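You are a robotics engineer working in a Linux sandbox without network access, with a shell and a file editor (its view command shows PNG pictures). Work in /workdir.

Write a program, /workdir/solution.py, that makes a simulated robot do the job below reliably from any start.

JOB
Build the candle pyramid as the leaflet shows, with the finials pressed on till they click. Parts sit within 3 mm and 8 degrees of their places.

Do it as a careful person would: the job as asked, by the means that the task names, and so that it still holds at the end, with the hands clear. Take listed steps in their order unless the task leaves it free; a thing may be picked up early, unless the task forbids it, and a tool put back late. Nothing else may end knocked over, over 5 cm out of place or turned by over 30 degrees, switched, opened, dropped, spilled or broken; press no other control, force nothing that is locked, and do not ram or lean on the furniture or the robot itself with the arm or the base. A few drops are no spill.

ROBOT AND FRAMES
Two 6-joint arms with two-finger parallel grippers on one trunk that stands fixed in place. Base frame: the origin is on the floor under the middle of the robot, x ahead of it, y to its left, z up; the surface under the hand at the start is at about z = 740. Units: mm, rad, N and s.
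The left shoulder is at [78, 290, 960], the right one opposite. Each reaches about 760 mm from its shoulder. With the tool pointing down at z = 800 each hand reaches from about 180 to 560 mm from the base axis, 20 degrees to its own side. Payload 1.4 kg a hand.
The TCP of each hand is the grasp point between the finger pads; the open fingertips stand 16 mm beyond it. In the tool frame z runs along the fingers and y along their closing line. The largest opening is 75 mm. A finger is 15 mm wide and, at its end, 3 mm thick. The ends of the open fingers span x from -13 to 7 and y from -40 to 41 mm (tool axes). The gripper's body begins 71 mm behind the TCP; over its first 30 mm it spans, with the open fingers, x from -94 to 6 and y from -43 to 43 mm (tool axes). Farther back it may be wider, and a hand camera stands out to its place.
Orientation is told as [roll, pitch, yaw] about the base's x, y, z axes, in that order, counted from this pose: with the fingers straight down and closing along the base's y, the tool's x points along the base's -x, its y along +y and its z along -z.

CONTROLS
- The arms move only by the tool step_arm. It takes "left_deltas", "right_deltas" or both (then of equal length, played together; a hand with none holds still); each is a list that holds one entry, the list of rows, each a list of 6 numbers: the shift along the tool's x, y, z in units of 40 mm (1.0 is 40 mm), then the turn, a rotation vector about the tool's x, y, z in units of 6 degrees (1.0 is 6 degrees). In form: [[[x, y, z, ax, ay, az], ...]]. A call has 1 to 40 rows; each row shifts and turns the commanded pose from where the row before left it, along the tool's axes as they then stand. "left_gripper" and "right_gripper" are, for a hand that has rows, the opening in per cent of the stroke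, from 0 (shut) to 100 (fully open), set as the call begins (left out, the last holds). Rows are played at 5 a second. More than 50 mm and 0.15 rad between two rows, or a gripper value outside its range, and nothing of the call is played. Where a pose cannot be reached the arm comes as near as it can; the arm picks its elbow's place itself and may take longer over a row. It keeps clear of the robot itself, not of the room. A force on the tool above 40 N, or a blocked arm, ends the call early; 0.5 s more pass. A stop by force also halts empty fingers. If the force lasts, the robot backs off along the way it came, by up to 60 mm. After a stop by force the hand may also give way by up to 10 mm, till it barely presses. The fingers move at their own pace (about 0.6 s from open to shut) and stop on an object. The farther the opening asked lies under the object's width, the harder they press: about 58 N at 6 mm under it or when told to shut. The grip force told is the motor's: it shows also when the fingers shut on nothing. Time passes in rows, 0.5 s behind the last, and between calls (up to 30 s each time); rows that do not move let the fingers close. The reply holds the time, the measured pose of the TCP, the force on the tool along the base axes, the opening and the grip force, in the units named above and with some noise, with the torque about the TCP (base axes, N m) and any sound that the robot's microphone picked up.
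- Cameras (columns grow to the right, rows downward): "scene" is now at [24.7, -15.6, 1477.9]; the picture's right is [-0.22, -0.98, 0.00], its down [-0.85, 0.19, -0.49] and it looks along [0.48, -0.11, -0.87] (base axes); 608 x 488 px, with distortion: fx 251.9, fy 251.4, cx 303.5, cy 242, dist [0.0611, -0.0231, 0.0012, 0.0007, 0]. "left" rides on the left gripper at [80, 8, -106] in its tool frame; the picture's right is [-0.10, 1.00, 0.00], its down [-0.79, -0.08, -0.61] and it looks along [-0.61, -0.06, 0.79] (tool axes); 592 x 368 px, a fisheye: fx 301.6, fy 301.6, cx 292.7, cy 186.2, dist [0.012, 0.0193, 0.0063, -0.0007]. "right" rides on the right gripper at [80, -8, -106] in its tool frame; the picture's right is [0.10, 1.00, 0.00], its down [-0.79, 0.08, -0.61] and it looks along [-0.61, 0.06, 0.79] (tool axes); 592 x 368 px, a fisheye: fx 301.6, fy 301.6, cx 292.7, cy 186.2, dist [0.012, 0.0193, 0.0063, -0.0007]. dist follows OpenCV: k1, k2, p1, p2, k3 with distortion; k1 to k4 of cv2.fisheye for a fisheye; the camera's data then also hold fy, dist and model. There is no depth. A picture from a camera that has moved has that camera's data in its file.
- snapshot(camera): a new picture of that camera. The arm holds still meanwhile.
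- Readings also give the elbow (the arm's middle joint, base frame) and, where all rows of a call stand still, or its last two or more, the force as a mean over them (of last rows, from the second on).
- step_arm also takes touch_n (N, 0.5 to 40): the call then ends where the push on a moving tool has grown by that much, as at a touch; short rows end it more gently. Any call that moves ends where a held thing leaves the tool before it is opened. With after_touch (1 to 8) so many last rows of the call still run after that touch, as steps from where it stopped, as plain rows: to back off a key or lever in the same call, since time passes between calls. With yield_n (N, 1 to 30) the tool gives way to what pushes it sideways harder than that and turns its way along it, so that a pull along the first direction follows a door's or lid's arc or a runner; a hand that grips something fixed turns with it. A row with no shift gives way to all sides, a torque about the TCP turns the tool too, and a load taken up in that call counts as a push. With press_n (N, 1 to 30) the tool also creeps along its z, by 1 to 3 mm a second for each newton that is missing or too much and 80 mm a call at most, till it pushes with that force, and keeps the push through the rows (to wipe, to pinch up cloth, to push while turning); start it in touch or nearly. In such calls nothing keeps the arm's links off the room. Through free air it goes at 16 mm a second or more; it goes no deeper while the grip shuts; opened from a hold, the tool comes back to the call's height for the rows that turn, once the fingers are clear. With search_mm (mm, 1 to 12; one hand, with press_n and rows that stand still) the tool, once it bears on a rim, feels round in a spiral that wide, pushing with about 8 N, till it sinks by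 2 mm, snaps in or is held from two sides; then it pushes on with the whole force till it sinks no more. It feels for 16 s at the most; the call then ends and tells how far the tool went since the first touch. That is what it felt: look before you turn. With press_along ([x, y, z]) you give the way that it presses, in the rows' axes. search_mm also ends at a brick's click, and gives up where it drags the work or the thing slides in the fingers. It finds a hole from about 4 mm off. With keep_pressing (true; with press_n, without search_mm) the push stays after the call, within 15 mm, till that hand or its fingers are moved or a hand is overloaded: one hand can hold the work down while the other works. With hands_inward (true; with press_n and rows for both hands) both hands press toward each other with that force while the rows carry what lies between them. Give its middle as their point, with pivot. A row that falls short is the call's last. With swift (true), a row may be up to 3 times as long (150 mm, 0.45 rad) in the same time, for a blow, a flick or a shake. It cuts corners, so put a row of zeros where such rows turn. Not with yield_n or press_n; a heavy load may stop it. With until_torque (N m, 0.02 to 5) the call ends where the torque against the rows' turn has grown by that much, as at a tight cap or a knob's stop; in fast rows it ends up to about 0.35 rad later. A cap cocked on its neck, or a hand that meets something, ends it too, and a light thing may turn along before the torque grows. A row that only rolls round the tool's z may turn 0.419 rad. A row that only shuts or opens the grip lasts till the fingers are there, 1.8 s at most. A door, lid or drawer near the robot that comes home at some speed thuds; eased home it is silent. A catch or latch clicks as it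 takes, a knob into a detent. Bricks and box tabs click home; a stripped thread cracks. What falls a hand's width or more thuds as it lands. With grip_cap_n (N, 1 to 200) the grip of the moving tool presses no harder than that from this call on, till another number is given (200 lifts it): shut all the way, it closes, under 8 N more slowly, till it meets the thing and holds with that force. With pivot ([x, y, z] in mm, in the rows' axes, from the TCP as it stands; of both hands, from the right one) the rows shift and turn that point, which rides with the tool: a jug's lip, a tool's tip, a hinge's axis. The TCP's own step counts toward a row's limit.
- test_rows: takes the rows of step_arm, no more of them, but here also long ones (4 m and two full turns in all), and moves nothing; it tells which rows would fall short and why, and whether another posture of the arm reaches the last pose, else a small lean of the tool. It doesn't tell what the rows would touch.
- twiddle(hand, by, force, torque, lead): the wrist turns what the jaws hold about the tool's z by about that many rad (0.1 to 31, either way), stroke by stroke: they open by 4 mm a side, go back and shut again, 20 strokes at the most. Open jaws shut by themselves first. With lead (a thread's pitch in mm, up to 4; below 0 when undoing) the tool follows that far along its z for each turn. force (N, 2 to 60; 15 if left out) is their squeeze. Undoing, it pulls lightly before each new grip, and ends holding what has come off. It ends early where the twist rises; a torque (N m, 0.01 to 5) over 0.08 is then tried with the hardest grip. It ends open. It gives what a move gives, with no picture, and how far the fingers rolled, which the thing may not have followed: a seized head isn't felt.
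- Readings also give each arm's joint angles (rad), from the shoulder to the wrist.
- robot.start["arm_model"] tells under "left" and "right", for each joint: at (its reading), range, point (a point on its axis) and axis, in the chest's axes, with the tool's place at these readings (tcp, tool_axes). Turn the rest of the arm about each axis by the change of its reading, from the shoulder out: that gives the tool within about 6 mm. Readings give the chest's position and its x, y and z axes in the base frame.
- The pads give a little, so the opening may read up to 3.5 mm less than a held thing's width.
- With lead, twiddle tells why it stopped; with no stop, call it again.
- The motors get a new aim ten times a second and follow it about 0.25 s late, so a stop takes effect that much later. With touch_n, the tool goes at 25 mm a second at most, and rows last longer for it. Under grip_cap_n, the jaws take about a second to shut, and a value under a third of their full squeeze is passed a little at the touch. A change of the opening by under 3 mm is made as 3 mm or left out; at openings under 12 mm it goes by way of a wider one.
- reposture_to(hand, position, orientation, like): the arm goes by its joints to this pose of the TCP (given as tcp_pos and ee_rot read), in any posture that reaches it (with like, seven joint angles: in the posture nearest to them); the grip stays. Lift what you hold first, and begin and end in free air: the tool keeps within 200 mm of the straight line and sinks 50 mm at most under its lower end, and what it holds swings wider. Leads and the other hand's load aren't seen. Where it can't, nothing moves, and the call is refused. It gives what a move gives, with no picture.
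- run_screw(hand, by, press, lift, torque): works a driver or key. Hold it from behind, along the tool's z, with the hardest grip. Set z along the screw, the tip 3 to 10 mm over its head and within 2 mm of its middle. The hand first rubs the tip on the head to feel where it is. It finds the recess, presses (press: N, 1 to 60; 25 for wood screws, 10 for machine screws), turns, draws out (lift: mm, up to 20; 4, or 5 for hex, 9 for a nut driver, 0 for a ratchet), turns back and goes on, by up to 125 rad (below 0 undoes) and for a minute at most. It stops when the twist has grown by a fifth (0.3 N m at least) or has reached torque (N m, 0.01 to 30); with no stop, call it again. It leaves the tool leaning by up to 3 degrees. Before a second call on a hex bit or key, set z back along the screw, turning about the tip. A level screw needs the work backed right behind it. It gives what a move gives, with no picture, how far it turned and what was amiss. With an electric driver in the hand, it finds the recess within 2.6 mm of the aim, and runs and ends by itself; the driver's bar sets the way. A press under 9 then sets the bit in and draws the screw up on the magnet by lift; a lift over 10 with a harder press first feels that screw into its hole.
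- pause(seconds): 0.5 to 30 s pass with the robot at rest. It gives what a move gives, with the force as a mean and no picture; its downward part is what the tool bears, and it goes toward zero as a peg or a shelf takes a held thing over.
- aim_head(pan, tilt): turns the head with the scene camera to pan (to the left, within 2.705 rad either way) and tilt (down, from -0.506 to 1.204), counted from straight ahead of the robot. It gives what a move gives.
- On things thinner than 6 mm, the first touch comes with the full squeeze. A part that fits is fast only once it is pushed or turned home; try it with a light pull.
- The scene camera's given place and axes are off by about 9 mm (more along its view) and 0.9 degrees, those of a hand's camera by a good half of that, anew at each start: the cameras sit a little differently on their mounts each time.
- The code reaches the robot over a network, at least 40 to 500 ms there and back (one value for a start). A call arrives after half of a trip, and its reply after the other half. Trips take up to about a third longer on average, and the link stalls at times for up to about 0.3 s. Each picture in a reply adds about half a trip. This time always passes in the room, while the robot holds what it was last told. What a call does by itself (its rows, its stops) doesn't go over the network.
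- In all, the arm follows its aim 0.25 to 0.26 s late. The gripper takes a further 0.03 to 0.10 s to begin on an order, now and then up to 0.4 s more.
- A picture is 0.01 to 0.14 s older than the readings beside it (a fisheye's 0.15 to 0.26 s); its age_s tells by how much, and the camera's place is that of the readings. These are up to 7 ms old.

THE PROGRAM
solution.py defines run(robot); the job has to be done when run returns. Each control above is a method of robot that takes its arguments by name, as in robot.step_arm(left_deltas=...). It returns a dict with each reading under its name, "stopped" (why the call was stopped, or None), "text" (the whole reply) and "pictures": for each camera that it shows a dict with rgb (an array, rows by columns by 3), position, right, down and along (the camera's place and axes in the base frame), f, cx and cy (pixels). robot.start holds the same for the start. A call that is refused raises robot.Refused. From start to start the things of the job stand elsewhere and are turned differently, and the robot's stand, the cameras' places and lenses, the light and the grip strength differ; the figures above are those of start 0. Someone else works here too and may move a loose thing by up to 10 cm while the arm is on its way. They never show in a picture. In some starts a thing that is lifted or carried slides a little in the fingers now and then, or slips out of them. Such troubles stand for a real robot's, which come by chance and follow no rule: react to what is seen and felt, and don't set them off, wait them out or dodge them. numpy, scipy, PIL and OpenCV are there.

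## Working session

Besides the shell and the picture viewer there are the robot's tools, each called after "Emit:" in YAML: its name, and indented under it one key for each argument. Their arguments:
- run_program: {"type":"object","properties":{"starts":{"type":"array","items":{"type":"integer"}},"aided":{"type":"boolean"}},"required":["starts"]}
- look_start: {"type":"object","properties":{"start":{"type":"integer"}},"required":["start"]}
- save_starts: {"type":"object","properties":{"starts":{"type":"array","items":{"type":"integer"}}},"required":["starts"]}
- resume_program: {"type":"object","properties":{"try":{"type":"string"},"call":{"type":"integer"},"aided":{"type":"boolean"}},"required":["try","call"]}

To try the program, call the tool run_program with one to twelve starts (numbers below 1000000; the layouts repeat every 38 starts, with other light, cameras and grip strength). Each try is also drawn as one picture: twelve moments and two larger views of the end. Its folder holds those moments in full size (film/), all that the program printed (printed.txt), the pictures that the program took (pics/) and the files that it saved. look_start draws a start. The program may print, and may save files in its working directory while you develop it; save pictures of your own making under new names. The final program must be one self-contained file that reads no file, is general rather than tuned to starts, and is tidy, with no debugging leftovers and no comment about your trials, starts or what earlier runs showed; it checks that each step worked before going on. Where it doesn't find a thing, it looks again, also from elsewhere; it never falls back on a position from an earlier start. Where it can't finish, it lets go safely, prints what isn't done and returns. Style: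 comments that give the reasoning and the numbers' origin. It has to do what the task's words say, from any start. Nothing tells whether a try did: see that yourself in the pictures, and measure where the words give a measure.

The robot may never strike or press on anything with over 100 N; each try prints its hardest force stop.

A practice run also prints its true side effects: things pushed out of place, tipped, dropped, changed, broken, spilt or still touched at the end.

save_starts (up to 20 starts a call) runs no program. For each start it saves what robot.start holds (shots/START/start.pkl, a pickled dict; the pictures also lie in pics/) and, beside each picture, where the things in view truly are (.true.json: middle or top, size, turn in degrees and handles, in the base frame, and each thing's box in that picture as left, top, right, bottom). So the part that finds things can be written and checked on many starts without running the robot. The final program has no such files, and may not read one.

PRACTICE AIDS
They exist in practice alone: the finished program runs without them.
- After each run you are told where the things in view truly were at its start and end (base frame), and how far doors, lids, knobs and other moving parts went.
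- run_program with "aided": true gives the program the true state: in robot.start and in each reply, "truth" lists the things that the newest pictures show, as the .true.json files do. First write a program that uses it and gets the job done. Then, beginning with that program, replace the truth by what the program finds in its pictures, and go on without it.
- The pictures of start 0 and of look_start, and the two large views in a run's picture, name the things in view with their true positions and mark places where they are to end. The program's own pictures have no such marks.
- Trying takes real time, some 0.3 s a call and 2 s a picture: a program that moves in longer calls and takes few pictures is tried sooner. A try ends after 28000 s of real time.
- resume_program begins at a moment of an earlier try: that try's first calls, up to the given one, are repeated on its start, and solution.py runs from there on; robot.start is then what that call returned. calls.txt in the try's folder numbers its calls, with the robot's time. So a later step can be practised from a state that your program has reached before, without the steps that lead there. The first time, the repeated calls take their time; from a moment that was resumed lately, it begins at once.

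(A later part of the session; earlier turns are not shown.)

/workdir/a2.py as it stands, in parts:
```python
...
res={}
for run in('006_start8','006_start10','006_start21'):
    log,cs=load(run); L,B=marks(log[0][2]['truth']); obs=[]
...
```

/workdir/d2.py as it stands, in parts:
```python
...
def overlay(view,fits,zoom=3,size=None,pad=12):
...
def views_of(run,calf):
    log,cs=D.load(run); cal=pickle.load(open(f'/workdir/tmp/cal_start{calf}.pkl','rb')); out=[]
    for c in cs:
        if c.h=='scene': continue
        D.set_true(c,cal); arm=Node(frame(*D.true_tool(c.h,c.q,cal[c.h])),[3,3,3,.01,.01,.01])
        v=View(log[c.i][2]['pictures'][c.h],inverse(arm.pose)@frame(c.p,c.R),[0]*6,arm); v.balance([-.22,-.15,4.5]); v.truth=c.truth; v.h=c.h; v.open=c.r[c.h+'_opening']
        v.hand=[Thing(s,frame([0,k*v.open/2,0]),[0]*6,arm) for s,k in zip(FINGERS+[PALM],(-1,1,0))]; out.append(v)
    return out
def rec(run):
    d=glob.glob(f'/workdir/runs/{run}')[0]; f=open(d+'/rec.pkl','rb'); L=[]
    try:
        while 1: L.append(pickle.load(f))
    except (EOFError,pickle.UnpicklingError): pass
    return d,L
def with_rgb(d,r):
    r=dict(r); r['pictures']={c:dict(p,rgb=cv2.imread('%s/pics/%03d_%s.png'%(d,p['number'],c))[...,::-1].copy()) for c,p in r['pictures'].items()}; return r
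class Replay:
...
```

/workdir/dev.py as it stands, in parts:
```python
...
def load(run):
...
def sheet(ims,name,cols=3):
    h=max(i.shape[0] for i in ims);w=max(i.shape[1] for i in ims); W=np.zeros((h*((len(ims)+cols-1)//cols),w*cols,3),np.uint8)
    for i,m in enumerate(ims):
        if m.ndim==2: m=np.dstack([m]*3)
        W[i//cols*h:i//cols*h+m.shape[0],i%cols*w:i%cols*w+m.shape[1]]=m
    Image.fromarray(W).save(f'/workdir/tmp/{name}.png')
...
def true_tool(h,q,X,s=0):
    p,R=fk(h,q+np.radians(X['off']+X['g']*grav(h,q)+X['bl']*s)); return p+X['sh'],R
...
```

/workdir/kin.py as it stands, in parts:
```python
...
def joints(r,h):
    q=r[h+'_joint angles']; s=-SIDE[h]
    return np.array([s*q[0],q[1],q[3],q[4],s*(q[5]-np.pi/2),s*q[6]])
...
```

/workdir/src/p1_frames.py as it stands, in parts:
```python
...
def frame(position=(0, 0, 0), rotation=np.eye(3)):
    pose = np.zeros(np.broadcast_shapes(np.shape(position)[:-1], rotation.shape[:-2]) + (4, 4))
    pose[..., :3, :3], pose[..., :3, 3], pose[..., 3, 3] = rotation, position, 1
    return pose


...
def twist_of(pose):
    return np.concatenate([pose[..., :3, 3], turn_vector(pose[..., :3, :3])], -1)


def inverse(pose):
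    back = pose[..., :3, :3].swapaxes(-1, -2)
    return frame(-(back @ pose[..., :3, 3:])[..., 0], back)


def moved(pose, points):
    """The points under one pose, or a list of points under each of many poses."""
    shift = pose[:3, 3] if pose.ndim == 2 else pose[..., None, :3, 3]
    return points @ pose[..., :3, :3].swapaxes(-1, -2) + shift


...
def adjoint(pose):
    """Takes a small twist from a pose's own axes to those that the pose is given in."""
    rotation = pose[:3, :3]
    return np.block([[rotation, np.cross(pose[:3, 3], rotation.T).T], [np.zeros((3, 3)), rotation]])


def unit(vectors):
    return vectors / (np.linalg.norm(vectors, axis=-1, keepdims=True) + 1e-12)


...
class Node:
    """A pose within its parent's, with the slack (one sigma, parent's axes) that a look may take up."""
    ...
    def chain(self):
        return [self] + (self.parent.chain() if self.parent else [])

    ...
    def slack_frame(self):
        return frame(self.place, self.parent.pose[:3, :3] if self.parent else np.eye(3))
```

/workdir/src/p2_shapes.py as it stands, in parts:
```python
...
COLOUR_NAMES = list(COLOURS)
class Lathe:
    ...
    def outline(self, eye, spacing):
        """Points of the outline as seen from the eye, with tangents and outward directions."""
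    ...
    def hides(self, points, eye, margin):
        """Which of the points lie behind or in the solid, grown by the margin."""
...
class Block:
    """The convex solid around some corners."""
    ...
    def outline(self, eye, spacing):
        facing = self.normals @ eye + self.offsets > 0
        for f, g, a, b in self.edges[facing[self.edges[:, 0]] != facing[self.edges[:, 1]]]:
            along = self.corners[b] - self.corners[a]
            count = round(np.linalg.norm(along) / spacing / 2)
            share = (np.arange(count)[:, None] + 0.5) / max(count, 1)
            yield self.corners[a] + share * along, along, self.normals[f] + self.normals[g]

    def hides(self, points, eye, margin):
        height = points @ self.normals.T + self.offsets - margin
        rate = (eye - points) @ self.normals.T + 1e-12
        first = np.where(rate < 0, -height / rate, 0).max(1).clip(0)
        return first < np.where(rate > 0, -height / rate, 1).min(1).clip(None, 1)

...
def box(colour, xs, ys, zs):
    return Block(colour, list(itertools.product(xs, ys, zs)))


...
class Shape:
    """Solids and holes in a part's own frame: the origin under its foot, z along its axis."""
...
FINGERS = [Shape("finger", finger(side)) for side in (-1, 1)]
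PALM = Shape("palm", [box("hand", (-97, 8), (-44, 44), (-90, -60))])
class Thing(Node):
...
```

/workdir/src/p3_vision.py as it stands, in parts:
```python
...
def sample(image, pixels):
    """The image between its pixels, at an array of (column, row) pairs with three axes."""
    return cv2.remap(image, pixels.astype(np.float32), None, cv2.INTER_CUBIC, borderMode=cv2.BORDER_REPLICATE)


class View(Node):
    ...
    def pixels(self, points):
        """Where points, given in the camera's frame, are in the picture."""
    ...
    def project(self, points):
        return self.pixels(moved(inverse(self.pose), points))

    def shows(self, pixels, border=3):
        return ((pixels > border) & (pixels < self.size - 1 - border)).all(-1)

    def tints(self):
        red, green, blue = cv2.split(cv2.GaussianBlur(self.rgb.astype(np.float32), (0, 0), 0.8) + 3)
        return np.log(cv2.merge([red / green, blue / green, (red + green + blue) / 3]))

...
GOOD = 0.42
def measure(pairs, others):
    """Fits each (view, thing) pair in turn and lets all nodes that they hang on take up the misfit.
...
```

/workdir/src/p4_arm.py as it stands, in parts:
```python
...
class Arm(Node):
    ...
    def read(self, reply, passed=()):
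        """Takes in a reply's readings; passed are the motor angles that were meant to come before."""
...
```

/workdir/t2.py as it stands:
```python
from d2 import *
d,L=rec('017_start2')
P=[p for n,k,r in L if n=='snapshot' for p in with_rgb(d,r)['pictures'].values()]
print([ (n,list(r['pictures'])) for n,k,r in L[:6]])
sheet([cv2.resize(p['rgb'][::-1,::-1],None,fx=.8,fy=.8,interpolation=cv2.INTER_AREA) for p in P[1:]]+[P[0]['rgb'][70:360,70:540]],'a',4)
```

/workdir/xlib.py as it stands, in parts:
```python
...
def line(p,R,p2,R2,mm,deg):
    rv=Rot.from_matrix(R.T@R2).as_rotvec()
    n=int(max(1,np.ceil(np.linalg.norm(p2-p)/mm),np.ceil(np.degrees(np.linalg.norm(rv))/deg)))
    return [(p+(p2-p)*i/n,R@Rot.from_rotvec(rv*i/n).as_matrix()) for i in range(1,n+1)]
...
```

View /workdir/tmp/a.png

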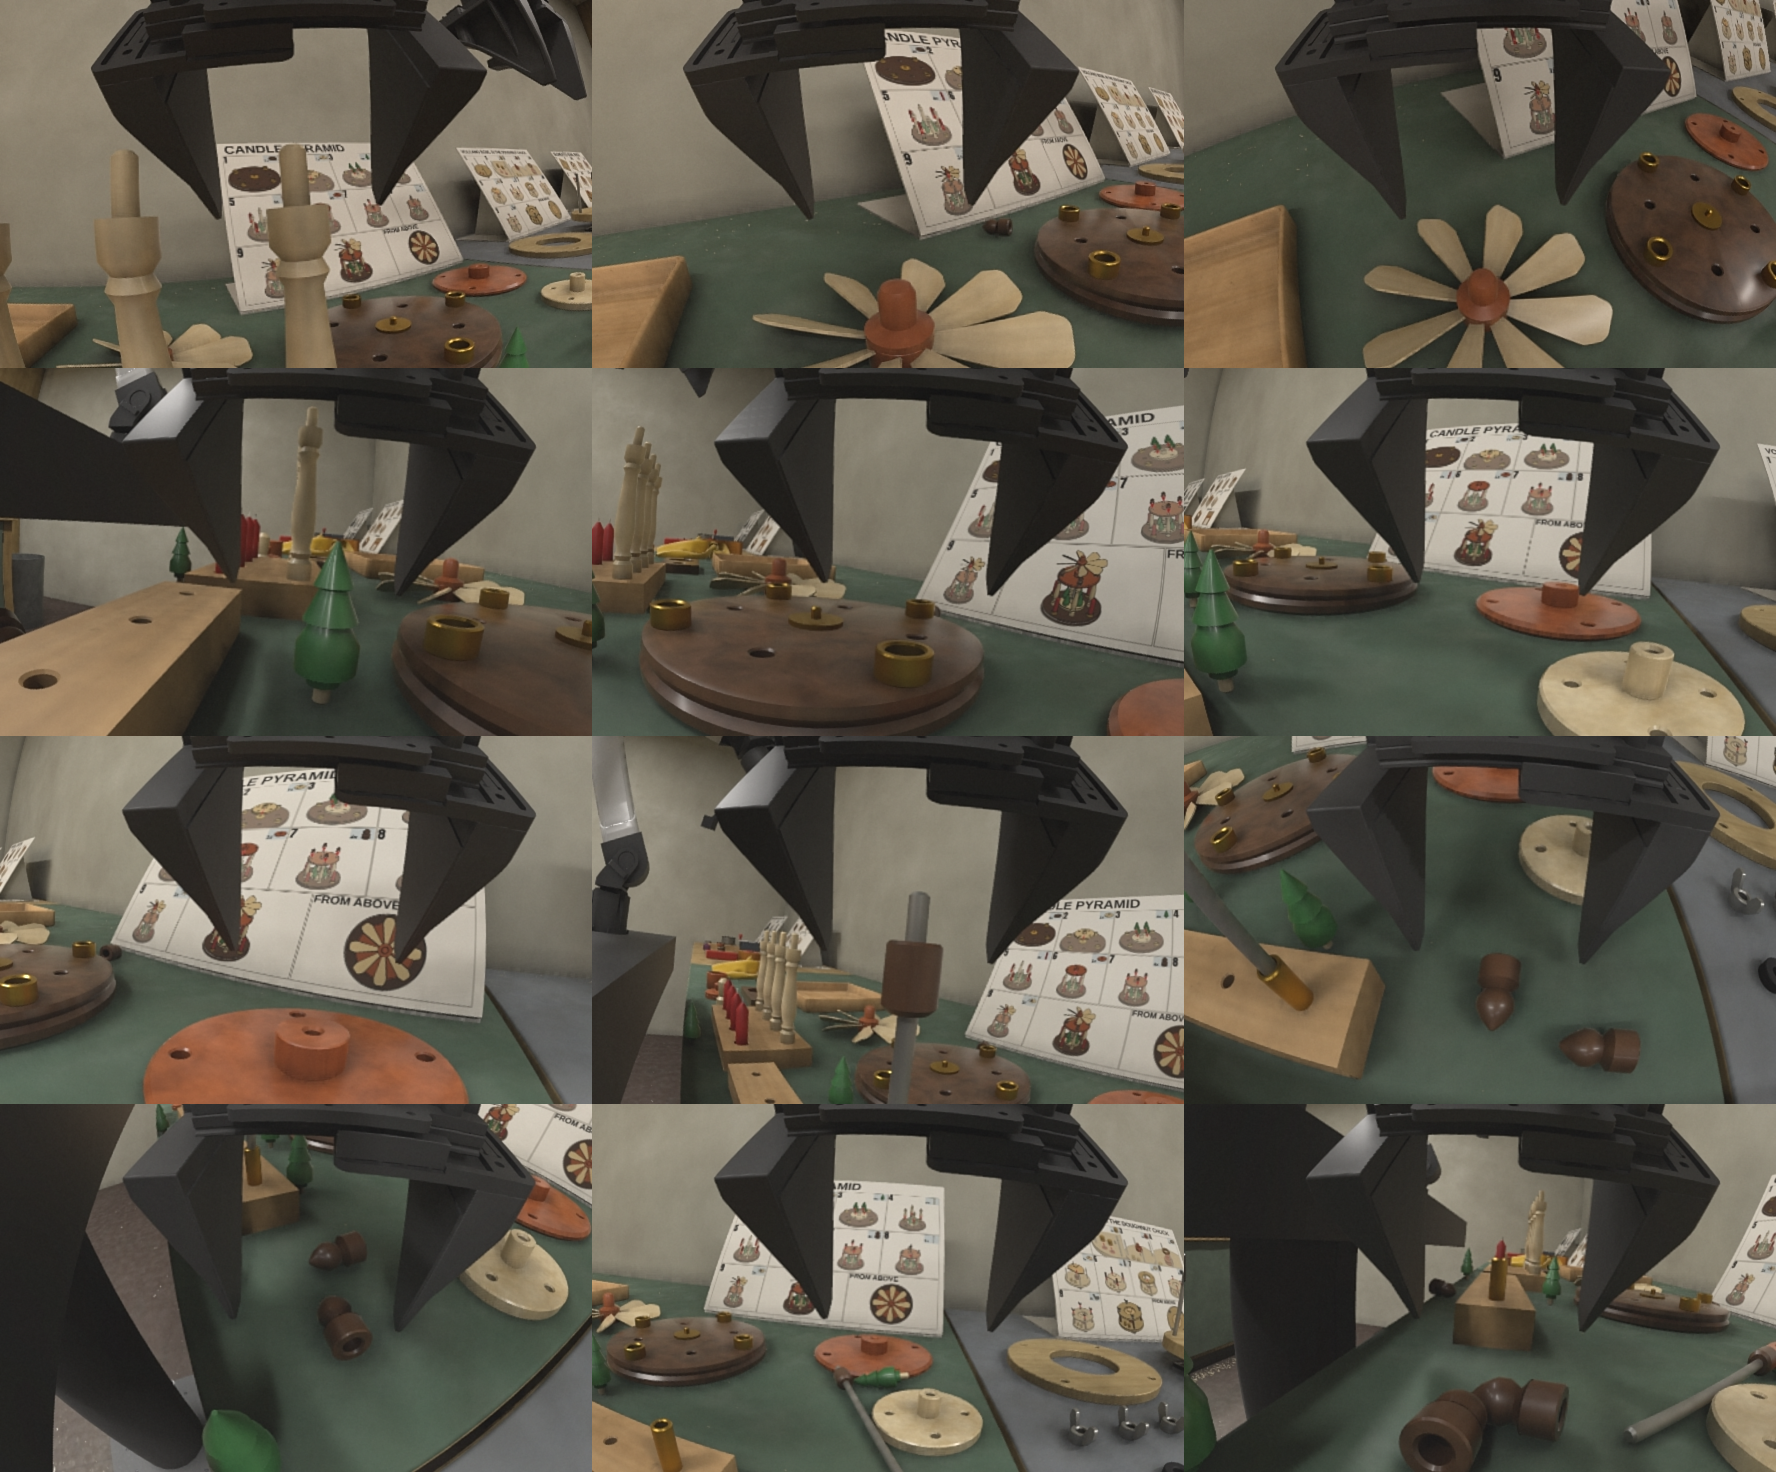

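```bash
cd /workdir && ls runs/017_start2/pics | grep png | xargs; head -8 runs/017_start2/calls.txt; ls runs/017_start2 runs/017_start0/pics | xargs; ls runs/006_start8/pics | wc -l; sed -i "1a [os.remove(f) for f in ('/workdir/tmp/a.png',) if os.path.exists(f) and not os.environ.get('KEEP')]" d2.py
```

```text
000_left.png 000_right.png 000_scene.png 005_scene.png 008_left.png 012_left.png 016_left.png 020_left.png 023_left.png 027_left.png 031_left.png 035_left.png 039_left.png 044_right.png 048_right.png 052_right.png 056_right.png 059_right.png 063_right.png 067_right.png 071_right.png 075_right.png
1 3.8 s step_arm
2 7.4 s step_arm
3 8.6 s aim_head
4 8.7 s snapshot
5 11.8 s step_arm
6 12.9 s pause
7 13.0 s snapshot
8 15.8 s step_arm
runs/017_start0/pics: 000_left.json 000_left.png 000_right.json 000_right.png 000_scene.json 000_scene.png 005_scene.json 005_scene.png 008_left.json 008_left.png 012_left.json 012_left.png 016_left.json 016_left.png 020_left.json 020_left.png 023_left.json 023_left.png 027_left.json 027_left.png 031_left.json 031_left.png 035_left.json 035_left.png 039_left.json 039_left.png 044_right.json 044_right.png 048_right.json 048_right.png 052_right.json 052_right.png 056_right.json 056_right.png 059_right.json 059_right.png 063_right.json 063_right.png 067_right.json 067_right.png 071_right.json 071_right.png 075_right.json 075_right.png runs/017_start2: calls.txt film film.png o.txt pics printed.txt rec.pkl solution.py
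104
```

```bash
cd /workdir && python - <<'E'
s=open('d2.py').read()
s=s.replace("    return d,L\n","""    files=sorted(glob.glob(d+'/pics/*.png'),key=lambda f:int(f.split('/')[-1].split('_')[0])); by={c:iter([f for f in files if f.endswith(c+'.png')]) for c in('left','right','scene')}
    for n,k,r in L:
        for c,p in r['pictures'].items(): p['file']=next(by[c],None)
    return d,L
""").replace("'%s/pics/%03d_%s.png'%(d,p['number'],c)","p['file']")
open('d2.py','w').write(s)
E
python t2.py
```

```text
[('start', ['scene', 'right', 'left']), ('step_arm', []), ('step_arm', []), ('aim_head', []), ('snapshot', ['scene']), ('step_arm', [])]
```

View /workdir/tmp/a.png

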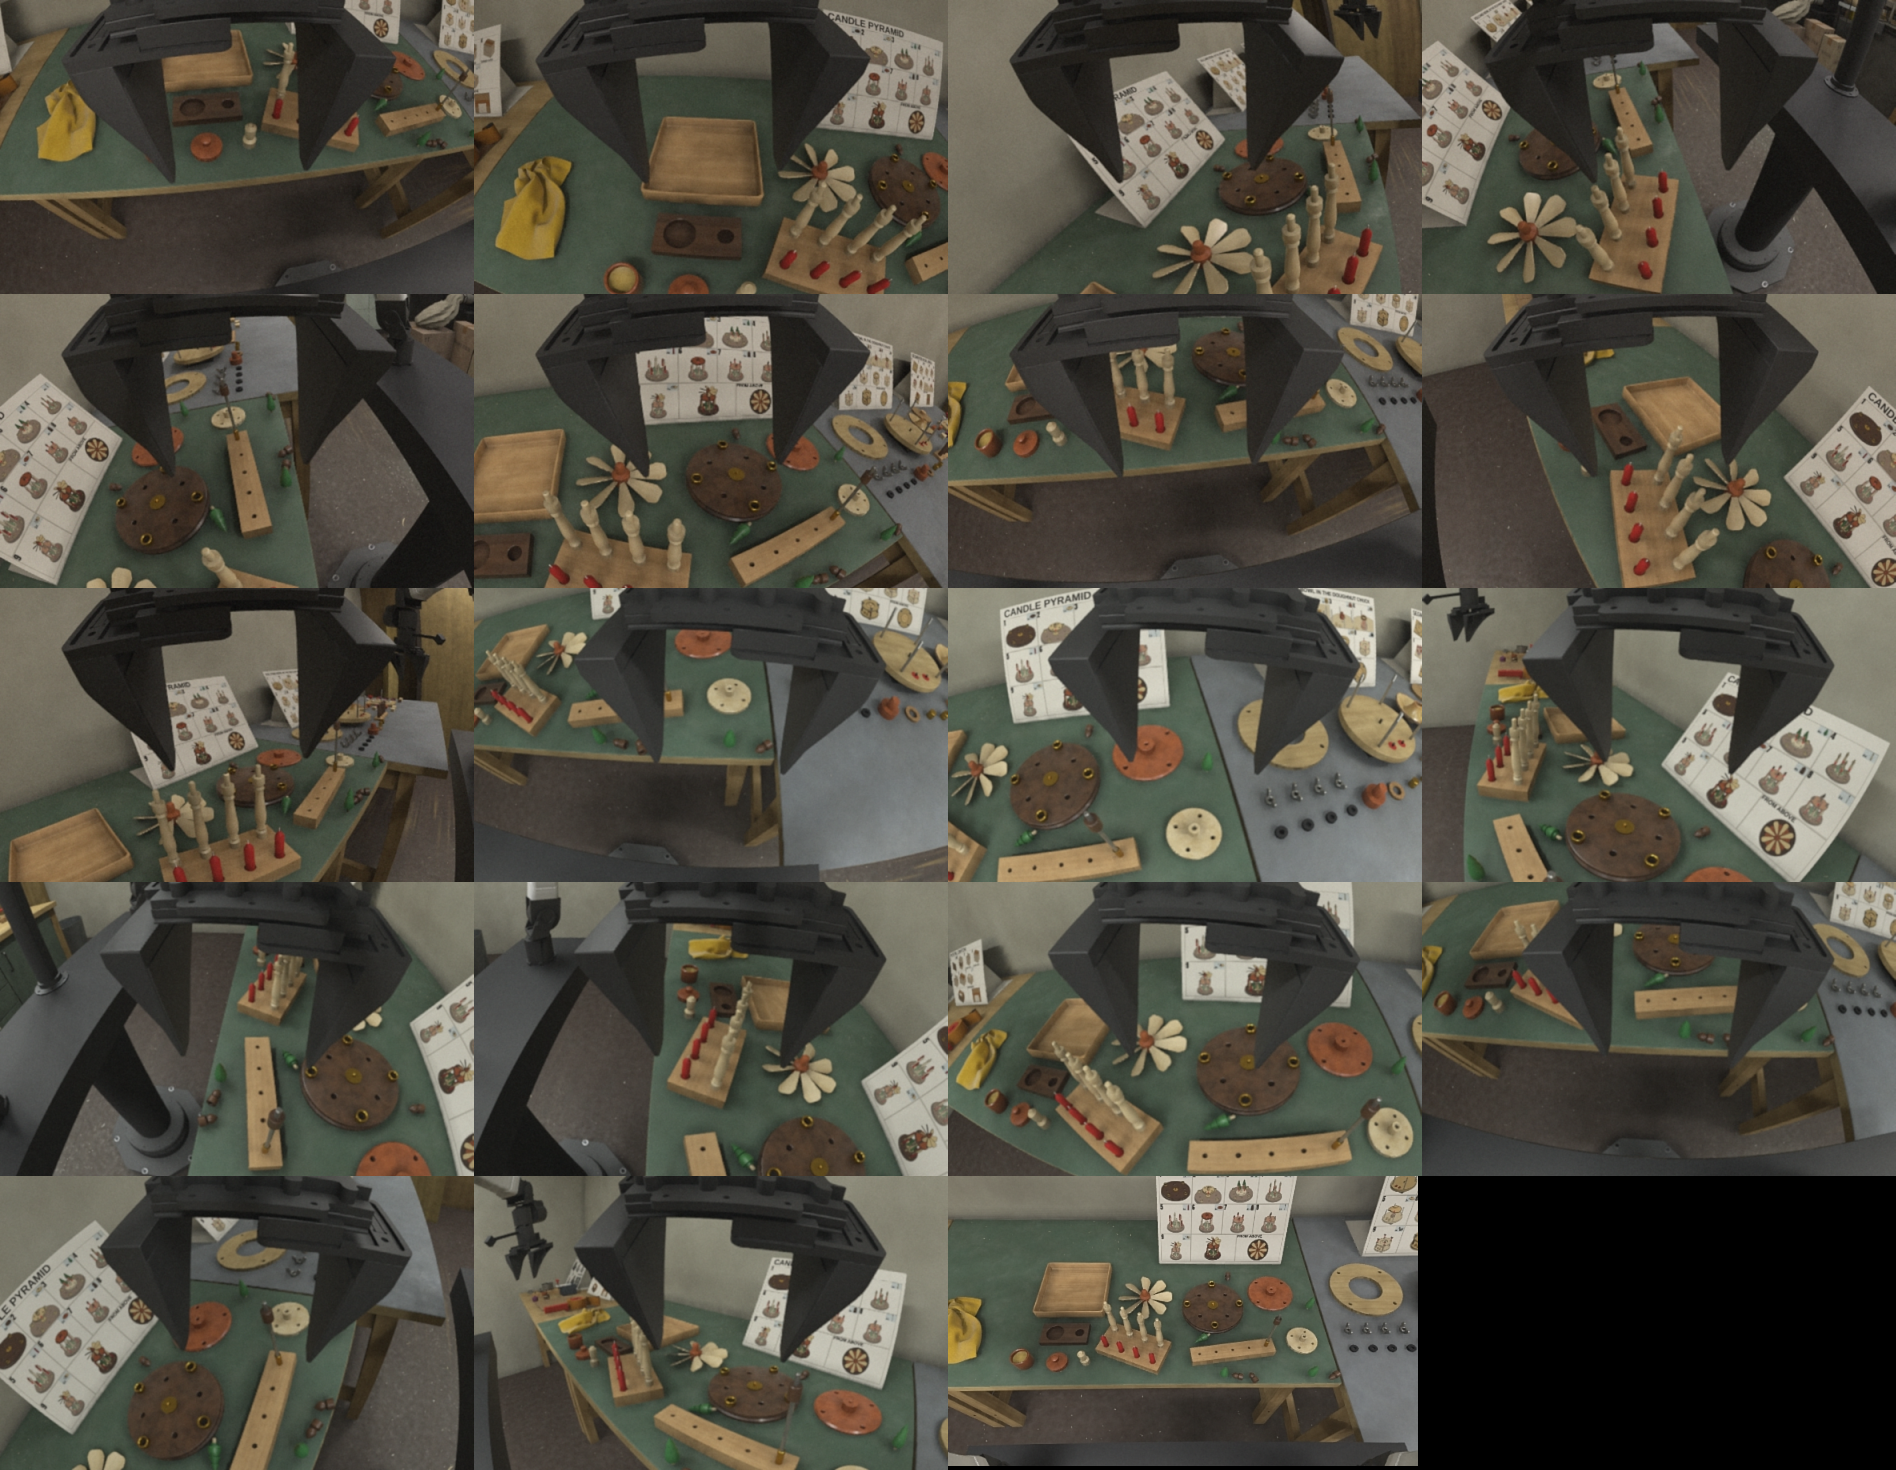

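```bash
cd /workdir && cat > t2.py <<'E'
from d2 import *
V=views_of('006_start10',10)
def ortho(x0,x1,y0,y1,z,res,grid=20):
    xs=np.arange(x1,x0,-res);ys=np.arange(y1,y0,-res); P=np.stack(np.broadcast_arrays(xs[:,None],ys[None],z(xs)[:,None] if callable(z) else z),-1).astype(float); S=[]
    for v in V[::2]:
        px=v.project(P); im=sample(v.rgb,px).astype(np.float32); Q=P[::8,::8]; hid=np.zeros(Q.shape[:2],bool)
        for t in v.hand: i=inverse(t.pose); hid|=t.shape.hides(moved(i,Q.reshape(-1,3)),moved(i,v.place),3).reshape(hid.shape)
        im[~v.shows(px)|np.kron(hid,np.ones((8,8),bool))[:len(xs),:len(ys)]]=np.nan; S.append(im)
    o=np.nan_to_num(np.nanmean(S,0)*1.3).clip(0,255).astype(np.uint8); g=o.copy()
    for x in range(int(x0//grid+1)*grid,x1,grid): r=int(round((x1-x)/res)); cv2.line(g,(0,r),(9999,r),(255,255,0)); cv2.putText(o,str(x),(0,r),0,.35,(255,255,255))
    for y in range(int(y0//grid+1)*grid,y1,grid): r=int(round((y1-y)/res)); cv2.line(g,(r,0),(r,9999),(255,255,0)); cv2.putText(o,str(y),(r,10),0,.35,(255,255,255))
    return (o*.8+g*.2).astype(np.uint8)
a=ortho(210,360,-180,320,766,.5); b=ortho(385,575,122,312,754,.4); c=ortho(540,800,-260,200,lambda x:740+0*x,.9,40)
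W=np.zeros((a.shape[0]+b.shape[0],1000,3),np.uint8); W[:300]=a; W[300:,:475]=b; W[300:300+c.shape[0],480:480+c.shape[1]]=c
sheet([W],'a',1)
E
python t2.py 2>&1 | grep -v Warn
```

```text
(no output)
```

View /workdir/tmp/a.png

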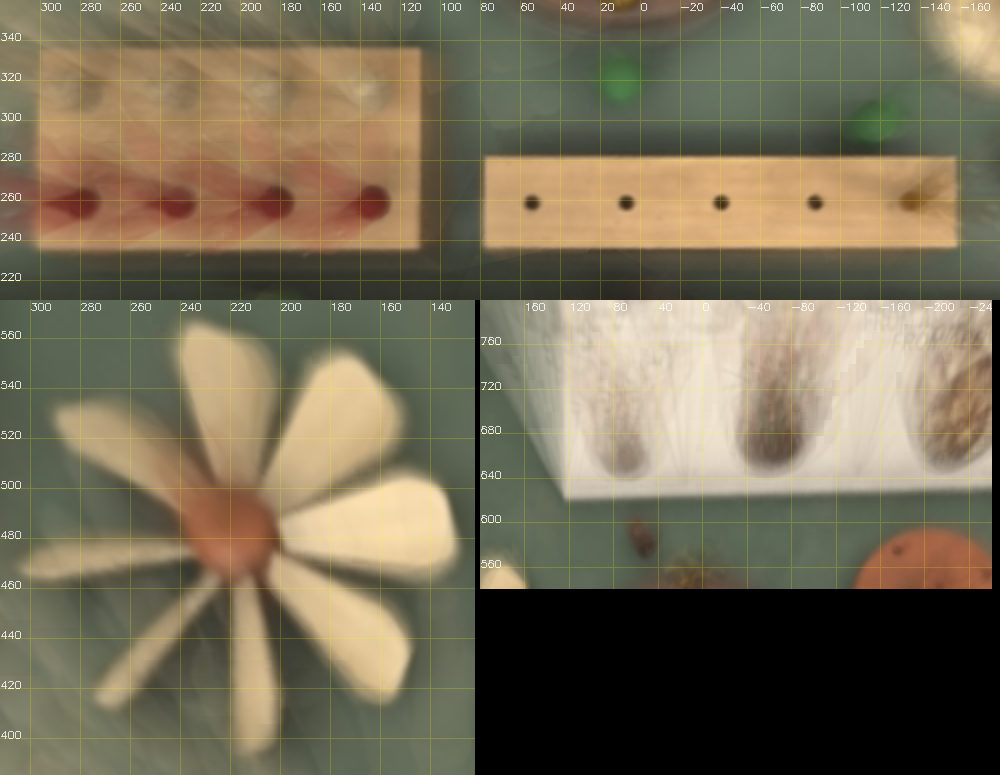

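```bash
cd /workdir && cat > t2.py <<'E'
from d2 import *
V=views_of('007_start10',10); ims=[]
print([(i,v.h,v.open) for i,v in enumerate(V)])
def wire(v,things):
    im=cv2.resize((np.clip((v.rgb/255.)**.55*1.2,0,1)*255).astype(np.uint8),None,fx=1.5,fy=1.5,interpolation=cv2.INTER_CUBIC)
    for t in things:
        rows=t.shape.outline(moved(inverse(t.pose),v.place),.8)
        for p in v.project(moved(t.pose,rows[:,:3])): cv2.circle(im,tuple(int(x) for x in (p+.5)*1.5),1,(0,255,255),-1)
    return im[::-1,::-1]
for i in(0,2): ims.append(wire(V[i],V[i].hand)[:380])
log,cs=D.load('007_start10'); cal=pickle.load(open('tmp/cal_start10.pkl','rb'))
for i in (-1,-2,-3,-4):
    c=cs[i]; o='left' if c.h=='right' else 'right'; T=frame(*D.true_tool(o,D.joints(c.r,o),cal[o]))
    ims.append(wire(V[i],[Thing(s,T@frame([0,k*c.r[o+'_opening']/2,0]),[0]*6) for s,k in zip(FINGERS+[PALM],(-1,1,0))])[172:])
sheet(ims,'a',2)
E
python t2.py 2>&1 | grep -v Warn
```

```text
[(0, 'left', 74.9), (1, 'left', 56.2), (2, 'left', 38.2), (3, 'left', 19.1), (4, 'left', 0.0), (5, 'left', 74.9), (6, 'right', 74.9), (7, 'right', 56.2), (8, 'right', 37.1), (9, 'right', 19.1), (10, 'right', 0.0), (11, 'right', 74.9), (12, 'left', 74.9), (13, 'left', 74.9), (14, 'left', 74.9), (15, 'left', 74.9), (16, 'right', 14.8), (17, 'left', 74.9), (18, 'left', 74.9), (19, 'left', 74.9), (20, 'left', 74.9), (21, 'right', 74.9), (22, 'right', 74.9), (23, 'right', 74.9), (24, 'right', 74.9), (25, 'right', 74.9), (26, 'right', 74.9), (27, 'right', 74.9), (28, 'right', 74.9), (29, 'right', 74.9), (30, 'right', 74.9), (31, 'right', 74.9), (32, 'right', 74.9), (33, 'right', 74.9), (34, 'right', 74.9), (35, 'right', 74.9), (36, 'right', 74.9), (37, 'right', 74.9), (38, 'right', 74.9), (39, 'right', 74.9), (40, 'right', 74.9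), (41, 'right', 74.9), (42, 'right', 74.9), (43, 'right', 74.9), (44, 'right', 74.9), (45, 'right', 74.9), (46, 'right', 74.9), (47, 'right', 74.9), (48, 'right', 74.9), (49, 'right', 74.9), (50, 'right', 74.9), (51, 'right', 74.9), (52, 'right', 74.9), (53, 'right', 74.9), (54, 'right', 74.9), (55, 'right', 74.9), (56, 'right', 74.9), (57, 'right', 74.9), (58, 'right', 74.9), (59, 'right', 74.9), (60, 'right', 74.9), (61, 'right', 74.9), (62, 'right', 74.9), (63, 'right', 74.9), (64, 'right', 74.9), (65, 'right', 74.9), (66, 'right', 74.9), (67, 'right', 74.9), (68, 'right', 74.9), (69, 'right', 74.9), (70, 'right', 74.9), (71, 'right', 74.9), (72, 'right', 74.9), (73, 'right', 74.9), (74, 'right', 74.9), (75, 'right', 74.9), (76, 'right', 74.9), (77, 'right', 74.9), (78, 'right', 74.9), (79, 'right', 74.9), (80, 'right', 74.9), (81, 'right', 74.9), (82, 'right', 74.9), (83, 'right', 74.9), (84, 'right', 74.9), (85, 'right', 74.9), (86, 'right', 74.9), (87, 'right', 74.9), (88, 'right', 74.9), (89, 'right', 74.9), (90, 'right', 74.9), (91, 'right', 74.9), (92, 'right', 74.9), (93, 'right', 74.9), (94, 'right', 74.9), (95, 'right', 74.9), (96, 'right', 74.9), (97, 'right', 74.9), (98, 'right', 74.9), (99, 'right', 74.9), (100, 'right', 74.9), (101, 'right', 74.9), (102, 'right', 74.9), (103, 'right', 74.9), (104, 'right', 74.9), (105, 'right', 74.9), (106, 'right', 74.9), (107, 'right', 74.9), (108, 'right', 74.9), (109, 'right', 74.9), (110, 'right', 74.9), (111, 'right', 74.9), (112, 'right', 74.9), (113, 'right', 74.9), (114, 'right', 74.9), (115, 'right', 74.9), (116, 'right', 74.9), (117, 'right', 74.9), (118, 'right', 74.9), (119, 'right', 74.9), (120, 'right', 74.9), (121, 'right', 74.9), (122, 'right', 74.9), (123, 'right', 74.9), (124, 'right', 74.9), (125, 'right',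 74.9), (126, 'right', 74.9), (127, 'right', 74.9), (128, 'right', 74.9), (129, 'right', 74.9), (130, 'right', 74.9), (131, 'right', 74.9), (132, 'right', 74.9), (133, 'right', 74.9), (134, 'right', 74.9), (135, 'right', 74.9), (136, 'right', 74.9), (137, 'right', 74.9), (138, 'right', 74.9), (139, 'right', 74.9), (140, 'right', 74.9), (141, 'right', 74.9), (142, 'right', 74.9), (143, 'right', 74.9), (144, 'right', 74.9), (145, 'right', 74.9), (146, 'right', 74.9), (147, 'right', 74.9), (148, 'right', 74.9), (149, 'right', 74.9), (150, 'right', 74.9), (151, 'right', 74.9), (152, 'right', 74.9), (153, 'right', 74.9), (154, 'right', 74.9), (155, 'right', 74.9), (156, 'right', 74.9), (157, 'right', 74.9), (158, 'right', 74.9), (159, 'right', 74.9), (160, 'right', 74.9), (161, 'right', 74.9), (162, 'right', 74.9), (163, 'right', 74.9), (164, 'right', 74.9), (165, 'right', 74.9), (166, 'right', 74.9), (167, 'right', 74.9), (168, 'right', 74.9), (169, 'right', 74.9), (170, 'right', 74.9), (171, 'right', 74.9), (172, 'right', 74.9), (173, 'right', 74.9), (174, 'right', 74.9), (175, 'right', 74.9), (176, 'right', 74.9), (177, 'right', 74.9), (178, 'right', 74.9), (179, 'right', 74.9), (180, 'right', 74.9), (181, 'right', 74.9), (182, 'right', 74.9), (183, 'right', 74.9), (184, 'right', 74.9), (185, 'right', 74.9), (186, 'right', 74.9), (187, 'right', 74.9), (188, 'right', 74.9), (189, 'right', 74.9), (190, 'right', 74.9), (191, 'right', 74.9), (192, 'right', 74.9), (193, 'right', 74.9), (194, 'right', 74.9), (195, 'right', 74.9), (196, 'right', 74.9), (197, 'right', 74.9), (198, 'right', 74.9), (199, 'right', 74.9), (200, 'right', 74.9), (201, 'right', 74.9), (202, 'right', 74.9), (203, 'right', 74.9), (204, 'right', 74.9), (205, 'right', 74.9), (206, 'right', 74.9), (207, 'right',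 74.9), (208, 'right', 74.9), (209, 'right', 74.9), (210, 'right', 74.9), (211, 'right', 74.9), (212, 'right', 74.9)]
```

View /workdir/tmp/a.png

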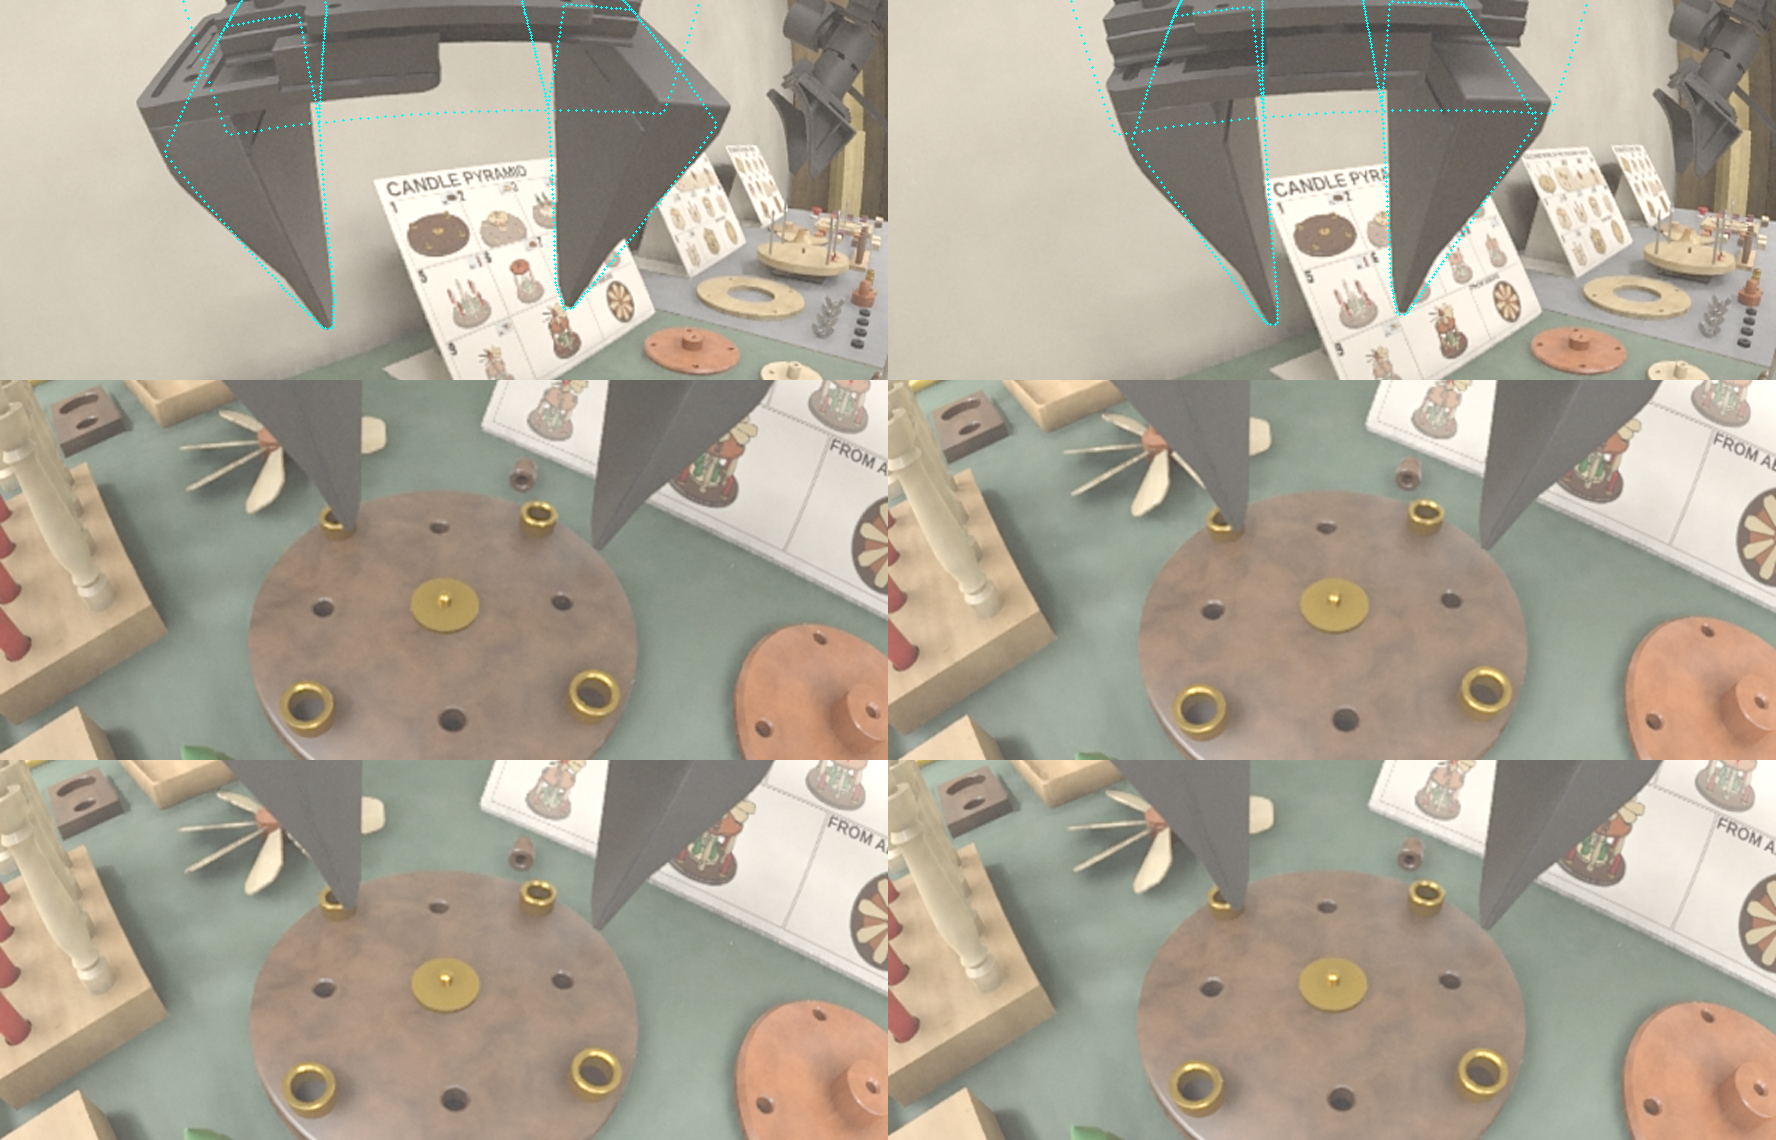

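```bash
cd /workdir && cat > opt.py <<'E'
from d2 import *
np.set_printoptions(precision=2,suppress=True,linewidth=200)
def optimise(make,cases,rounds=4,sig=1.5,show=0,size=440):
    """make(v) -> list of Shapes; cases: (view, pose, slack, others, [(k, local)]) share one pose."""
    P={}
    def build(d={}): return make(lambda x,s=sig:P.setdefault(x,[x,s])[0]+d.get(x,0))
    for it in range(rounds):
        S=build(); K=list(P); SS=[build({k:.15}) for k in K]; H=np.diag([1/P[k][1]**2 for k in K]); g=H@[k-P[k][0] for k in K]; Q=[];ims=[];TT={};poses=[]
        for v,pose,slack,others,parts in cases:
            root=Node(pose.copy(),slack); T=[Thing(S[k],l,[0]*6,root) for k,l in parts]; keep=[(n,n.local.copy()) for n in v.chain()]
            F=measure([(v,t) for t in T],others+T); rows=[]
            if len(T)>1 and min(f.quality for f in F)>GOOD: root.slack=root.slack/5; F=measure([(v,t) for t in T],others+T)
            for f,t,(k,l) in zip(F,T,parts):
                if f.count>=12: Q.append(f.quality)
                if f.quality<GOOD or len(f.weights)!=len(f.pixels): continue
                ok=f.weights>.15; pts=(f.pixels+f.gaps[:,None]*f.normals)[ok]; N=f.normals[ok]; pc=inverse(v.pose)@t.pose; eye=inverse(pc)[:3,3]
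                tin=sample(v.tints(),(pts-1.8*N)[:,None])[:,0]-v.bench
                for c in np.unique(f.colours): TT.setdefault(COLOUR_NAMES[c],[]).append(tin[f.colours[ok]==c])
                def res(s):
                    r=s.outline(eye,.7); p=v.pixels(moved(pc,r[:,:3])); a,o=(v.pixels(moved(pc,r[:,:3]+.01*unit(r[:,j:j+3])))-p for j in(3,6)); n=unit(a[:,::-1]*[1,-1]); n*=np.sign((n*o).sum(1))[:,None]
                    i=cKDTree(np.c_[p,n*8]).query(np.c_[pts,N*8])[1]; return ((pts-p[i])*n[i]).sum(1)
                r0=res(S[k]); J=np.array([(r0-res(s[k]))/.15 for s in SS]).T; lim=1.5*v.focal[0]/max(np.linalg.norm(eye-S[k].middle)-S[k].reach*.6,50)
                w=np.sqrt(f.weights[ok]*(np.abs(J).max(1)<lim)/(1+(r0/1.2)**2))/.6
                Jp=np.einsum('ni,nij->nj',N,f.flow[ok])@adjoint(inverse(t.pose)@root.slack_frame())
                rows.append(np.c_[J,Jp,r0]*w[:,None])
            if rows:
                A=np.vstack(rows); A=A.T@A; n=len(K); sl=np.array(slack)+sum(x.slack for x in v.chain()); C=np.linalg.inv(A[n:-1,n:-1]+np.diag(1/sl**2)); H=H+A[:n,:n]-A[:n,n:-1]@C@A[n:-1,:n]; g=g+A[:n,-1]-A[:n,n:-1]@C@A[n:-1,-1]
            if it==rounds-1 and len(ims)<show: ims.append(overlay(v,F,size=size))
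            poses.append(root.pose)
            for n_,l in keep: n_.local=l
        d=np.linalg.solve(H,g); sd=np.sqrt(np.diag(np.linalg.inv(H)))
        for k,x in zip(K,d): P[k][0]+=float(np.clip(x,-P[k][1],P[k][1]))
    print(S[0].name,'n',len(Q),'q',np.percentile(Q,[10,50,90]),' '.join('%g>%.1f(%.1f)'%(k,P[k][0],s) for k,s in zip(K,sd)))
    for c,t in TT.items(): t=np.vstack(t); print('   ',c,np.median(t,0),t.std(0))
    optimise.poses=poses
    return ims
E
cat > t2.py <<'E'
from opt import *
import d2; d2.GOOD=.2; import opt; opt.GOOD=.2
V=views_of('007_start10',10)[:12]
def tri(a,b,side):
    f=lambda p:np.concatenate([V[i].pixels(moved(inverse(V[i].local),(p+[0,V[i].open/2,0])*[1,side,1]))-(np.array([591.5,367.5])-np.array(u)/1.5) for i,u in((0,a),(2,b))])
    s=least_squares(f,np.array([0,20,-50.])); print(s.x,s.fun)
tri((138,102),(220,85),1);tri((170,172),(249,165),1);tri((729,103),(662,100),-1);tri((715,135),(648,135),-1);tri((330,328),(386,325),1);tri((569,308),(515,315),-1);tri((310,102),(368,97),1);tri((556,280),(505,285),-1)
E
python t2.py 2>&1 | grep -v Warn
```

```text
[  5.62  24.11 -69.81] [ 0.02  0.07 -0.01 -0.07]
[  9.23  22.1  -53.5 ] [-0.25 -1.54  0.2   1.48]
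[  5.53  25.06 -62.18] [ 0.09 -0.89 -0.06  0.83]
[  7.96  22.82 -54.66] [ 0.06 -1.01 -0.03  0.94]
[ 4.75  1.41 18.01] [-0.02 -0.26  0.02  0.26]
[ 6.21  1.73 15.61] [-0.06 -0.62  0.06  0.61]
[-44.46   1.68 -34.85] [-0.04 -0.31  0.03  0.31]
[-7.73  1.2  18.53] [-0.02 -0.28  0.02  0.27]
```

```bash
cd /workdir && cat > t2.py <<'E'
from opt import *
import d2; d2.GOOD=.15; import opt; opt.GOOD=.15
V=[v for v in views_of('007_start10',10)[:12] if v.open>10]+views_of('006_start8',8)[::4]+views_of('006_start21',21)[::4]+views_of('006_start10',10)[::12]
def make(v):
    out=[]
    for side in(-1,1):
        a=v(-45,4),v(.5),v(-30,4); m=v(7.1),v(13.1),-26
        tip=[(v(6),v(.1),16),(v(-7),v(.2),16),(v(6),v(2.2),16),(v(-7),v(2.2),16),m,(m[0],0,m[2]),a,(a[0],12,a[2])]
        root=tip[4:]+[(v(7),v(22.5),-54),(v(7.2),v(25),v(-62)),(v(7.2),v(25),-72),(7,0,-72),(-45,.5,-72),(-45,24,-72)]
        web=tip[6:]+root[-2:]+[(-93,v(1),v(-52,4)),(-93,14,-52),(-94,1,-72),(-94,24,-72)]
        out.append(Shape('finger',[Block('hand',np.array(c)*[1,side,1]) for c in(tip,root,web)]))
    return out
PALM=Shape("palm", [box("hand", (-97, 9), (-66, 66), (-90, -63))])
cases=[(v,v.parent.pose,[.8,.8,.8,.002,.002,.002],[Thing(PALM,v.parent.pose,[0]*6)],[(0,frame([0,-v.open/2,0])),(1,frame([0,v.open/2,0]))]) for v in V]
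for v in V: v.parent.slack*=0
ims=optimise(make,cases,5,show=40,size=800)
sheet([ims[i] for i in(0,7,12,31)],'a',2)
for v,p in list(zip(V,optimise.poses))[::2]: print(v.h,v.open,twist_of(inverse(v.parent.pose)@p)*[1,1,1,57,57,57])
E
python t2.py 2>&1 | grep -v Warn
```

```text
finger n 76 q [0.44 0.53 0.57] -45>-41.5(0.3) 0.5>1.0(0.1) -30>-29.6(0.3) 7.1>7.2(0.2) 13.1>11.7(0.1) 6>4.5(0.1) 0.1>0.8(0.1) -7>-7.5(0.2) 0.2>0.6(0.0) 2.2>3.0(0.1) 7>8.3(0.3) 22.5>22.0(0.3) 7.2>7.3(0.6) 25>24.3(0.6) -62>-62.2(1.5) 1>1.2(1.5) -52>-52.5(4.0)
    hand [ 0.19  0.05 -0.54] [0.07 0.04 0.17]
left 74.9 [ 0.76  0.02  0.52  0.13 -0.07 -0.11]
left 38.2 [ 0.6   0.04  0.9   0.02 -0.09 -0.05]
left 74.9 [ 0.77  0.02  0.44  0.14 -0.06 -0.12]
right 56.2 [ 0.45  0.02  1.11  0.06 -0.1  -0.02]
right 19.1 [ 0.62  0.04  1.23 -0.01 -0.13 -0.  ]
right 75.0 [ 1.04  0.98 -0.8   0.07 -0.03 -0.02]
right 75.0 [ 1.75  1.37 -2.26  0.01 -0.04 -0.03]
right 75.0 [ 1.8   1.32 -2.64 -0.   -0.02 -0.03]
left 75.0 [-0.47 -0.93 -1.92  0.09 -0.03 -0.05]
left 75.0 [-0.41 -0.93 -1.95  0.08 -0.04 -0.05]
left 75.0 [-0.4  -0.89 -2.07  0.07 -0.05 -0.04]
right 75.1 [ 0.23  0.64 -0.76 -0.04 -0.07  0.05]
right 75.1 [ 0.22  0.63 -0.79 -0.04 -0.05  0.04]
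right 75.1 [ 0.27  0.58 -0.95 -0.03 -0.05  0.02]
left 75.1 [ 0.04 -0.55 -2.73  0.01 -0.   -0.  ]
left 75.1 [-0.03 -0.52 -2.88  0.05 -0.02 -0.03]
left 75.1 [ 0.07 -0.53 -2.93  0.01 -0.03 -0.01]
right 74.9 [ 0.76  0.08  0.61  0.07 -0.06 -0.05]
left 74.9 [ 0.67  0.04  0.54  0.15 -0.06 -0.11]
```

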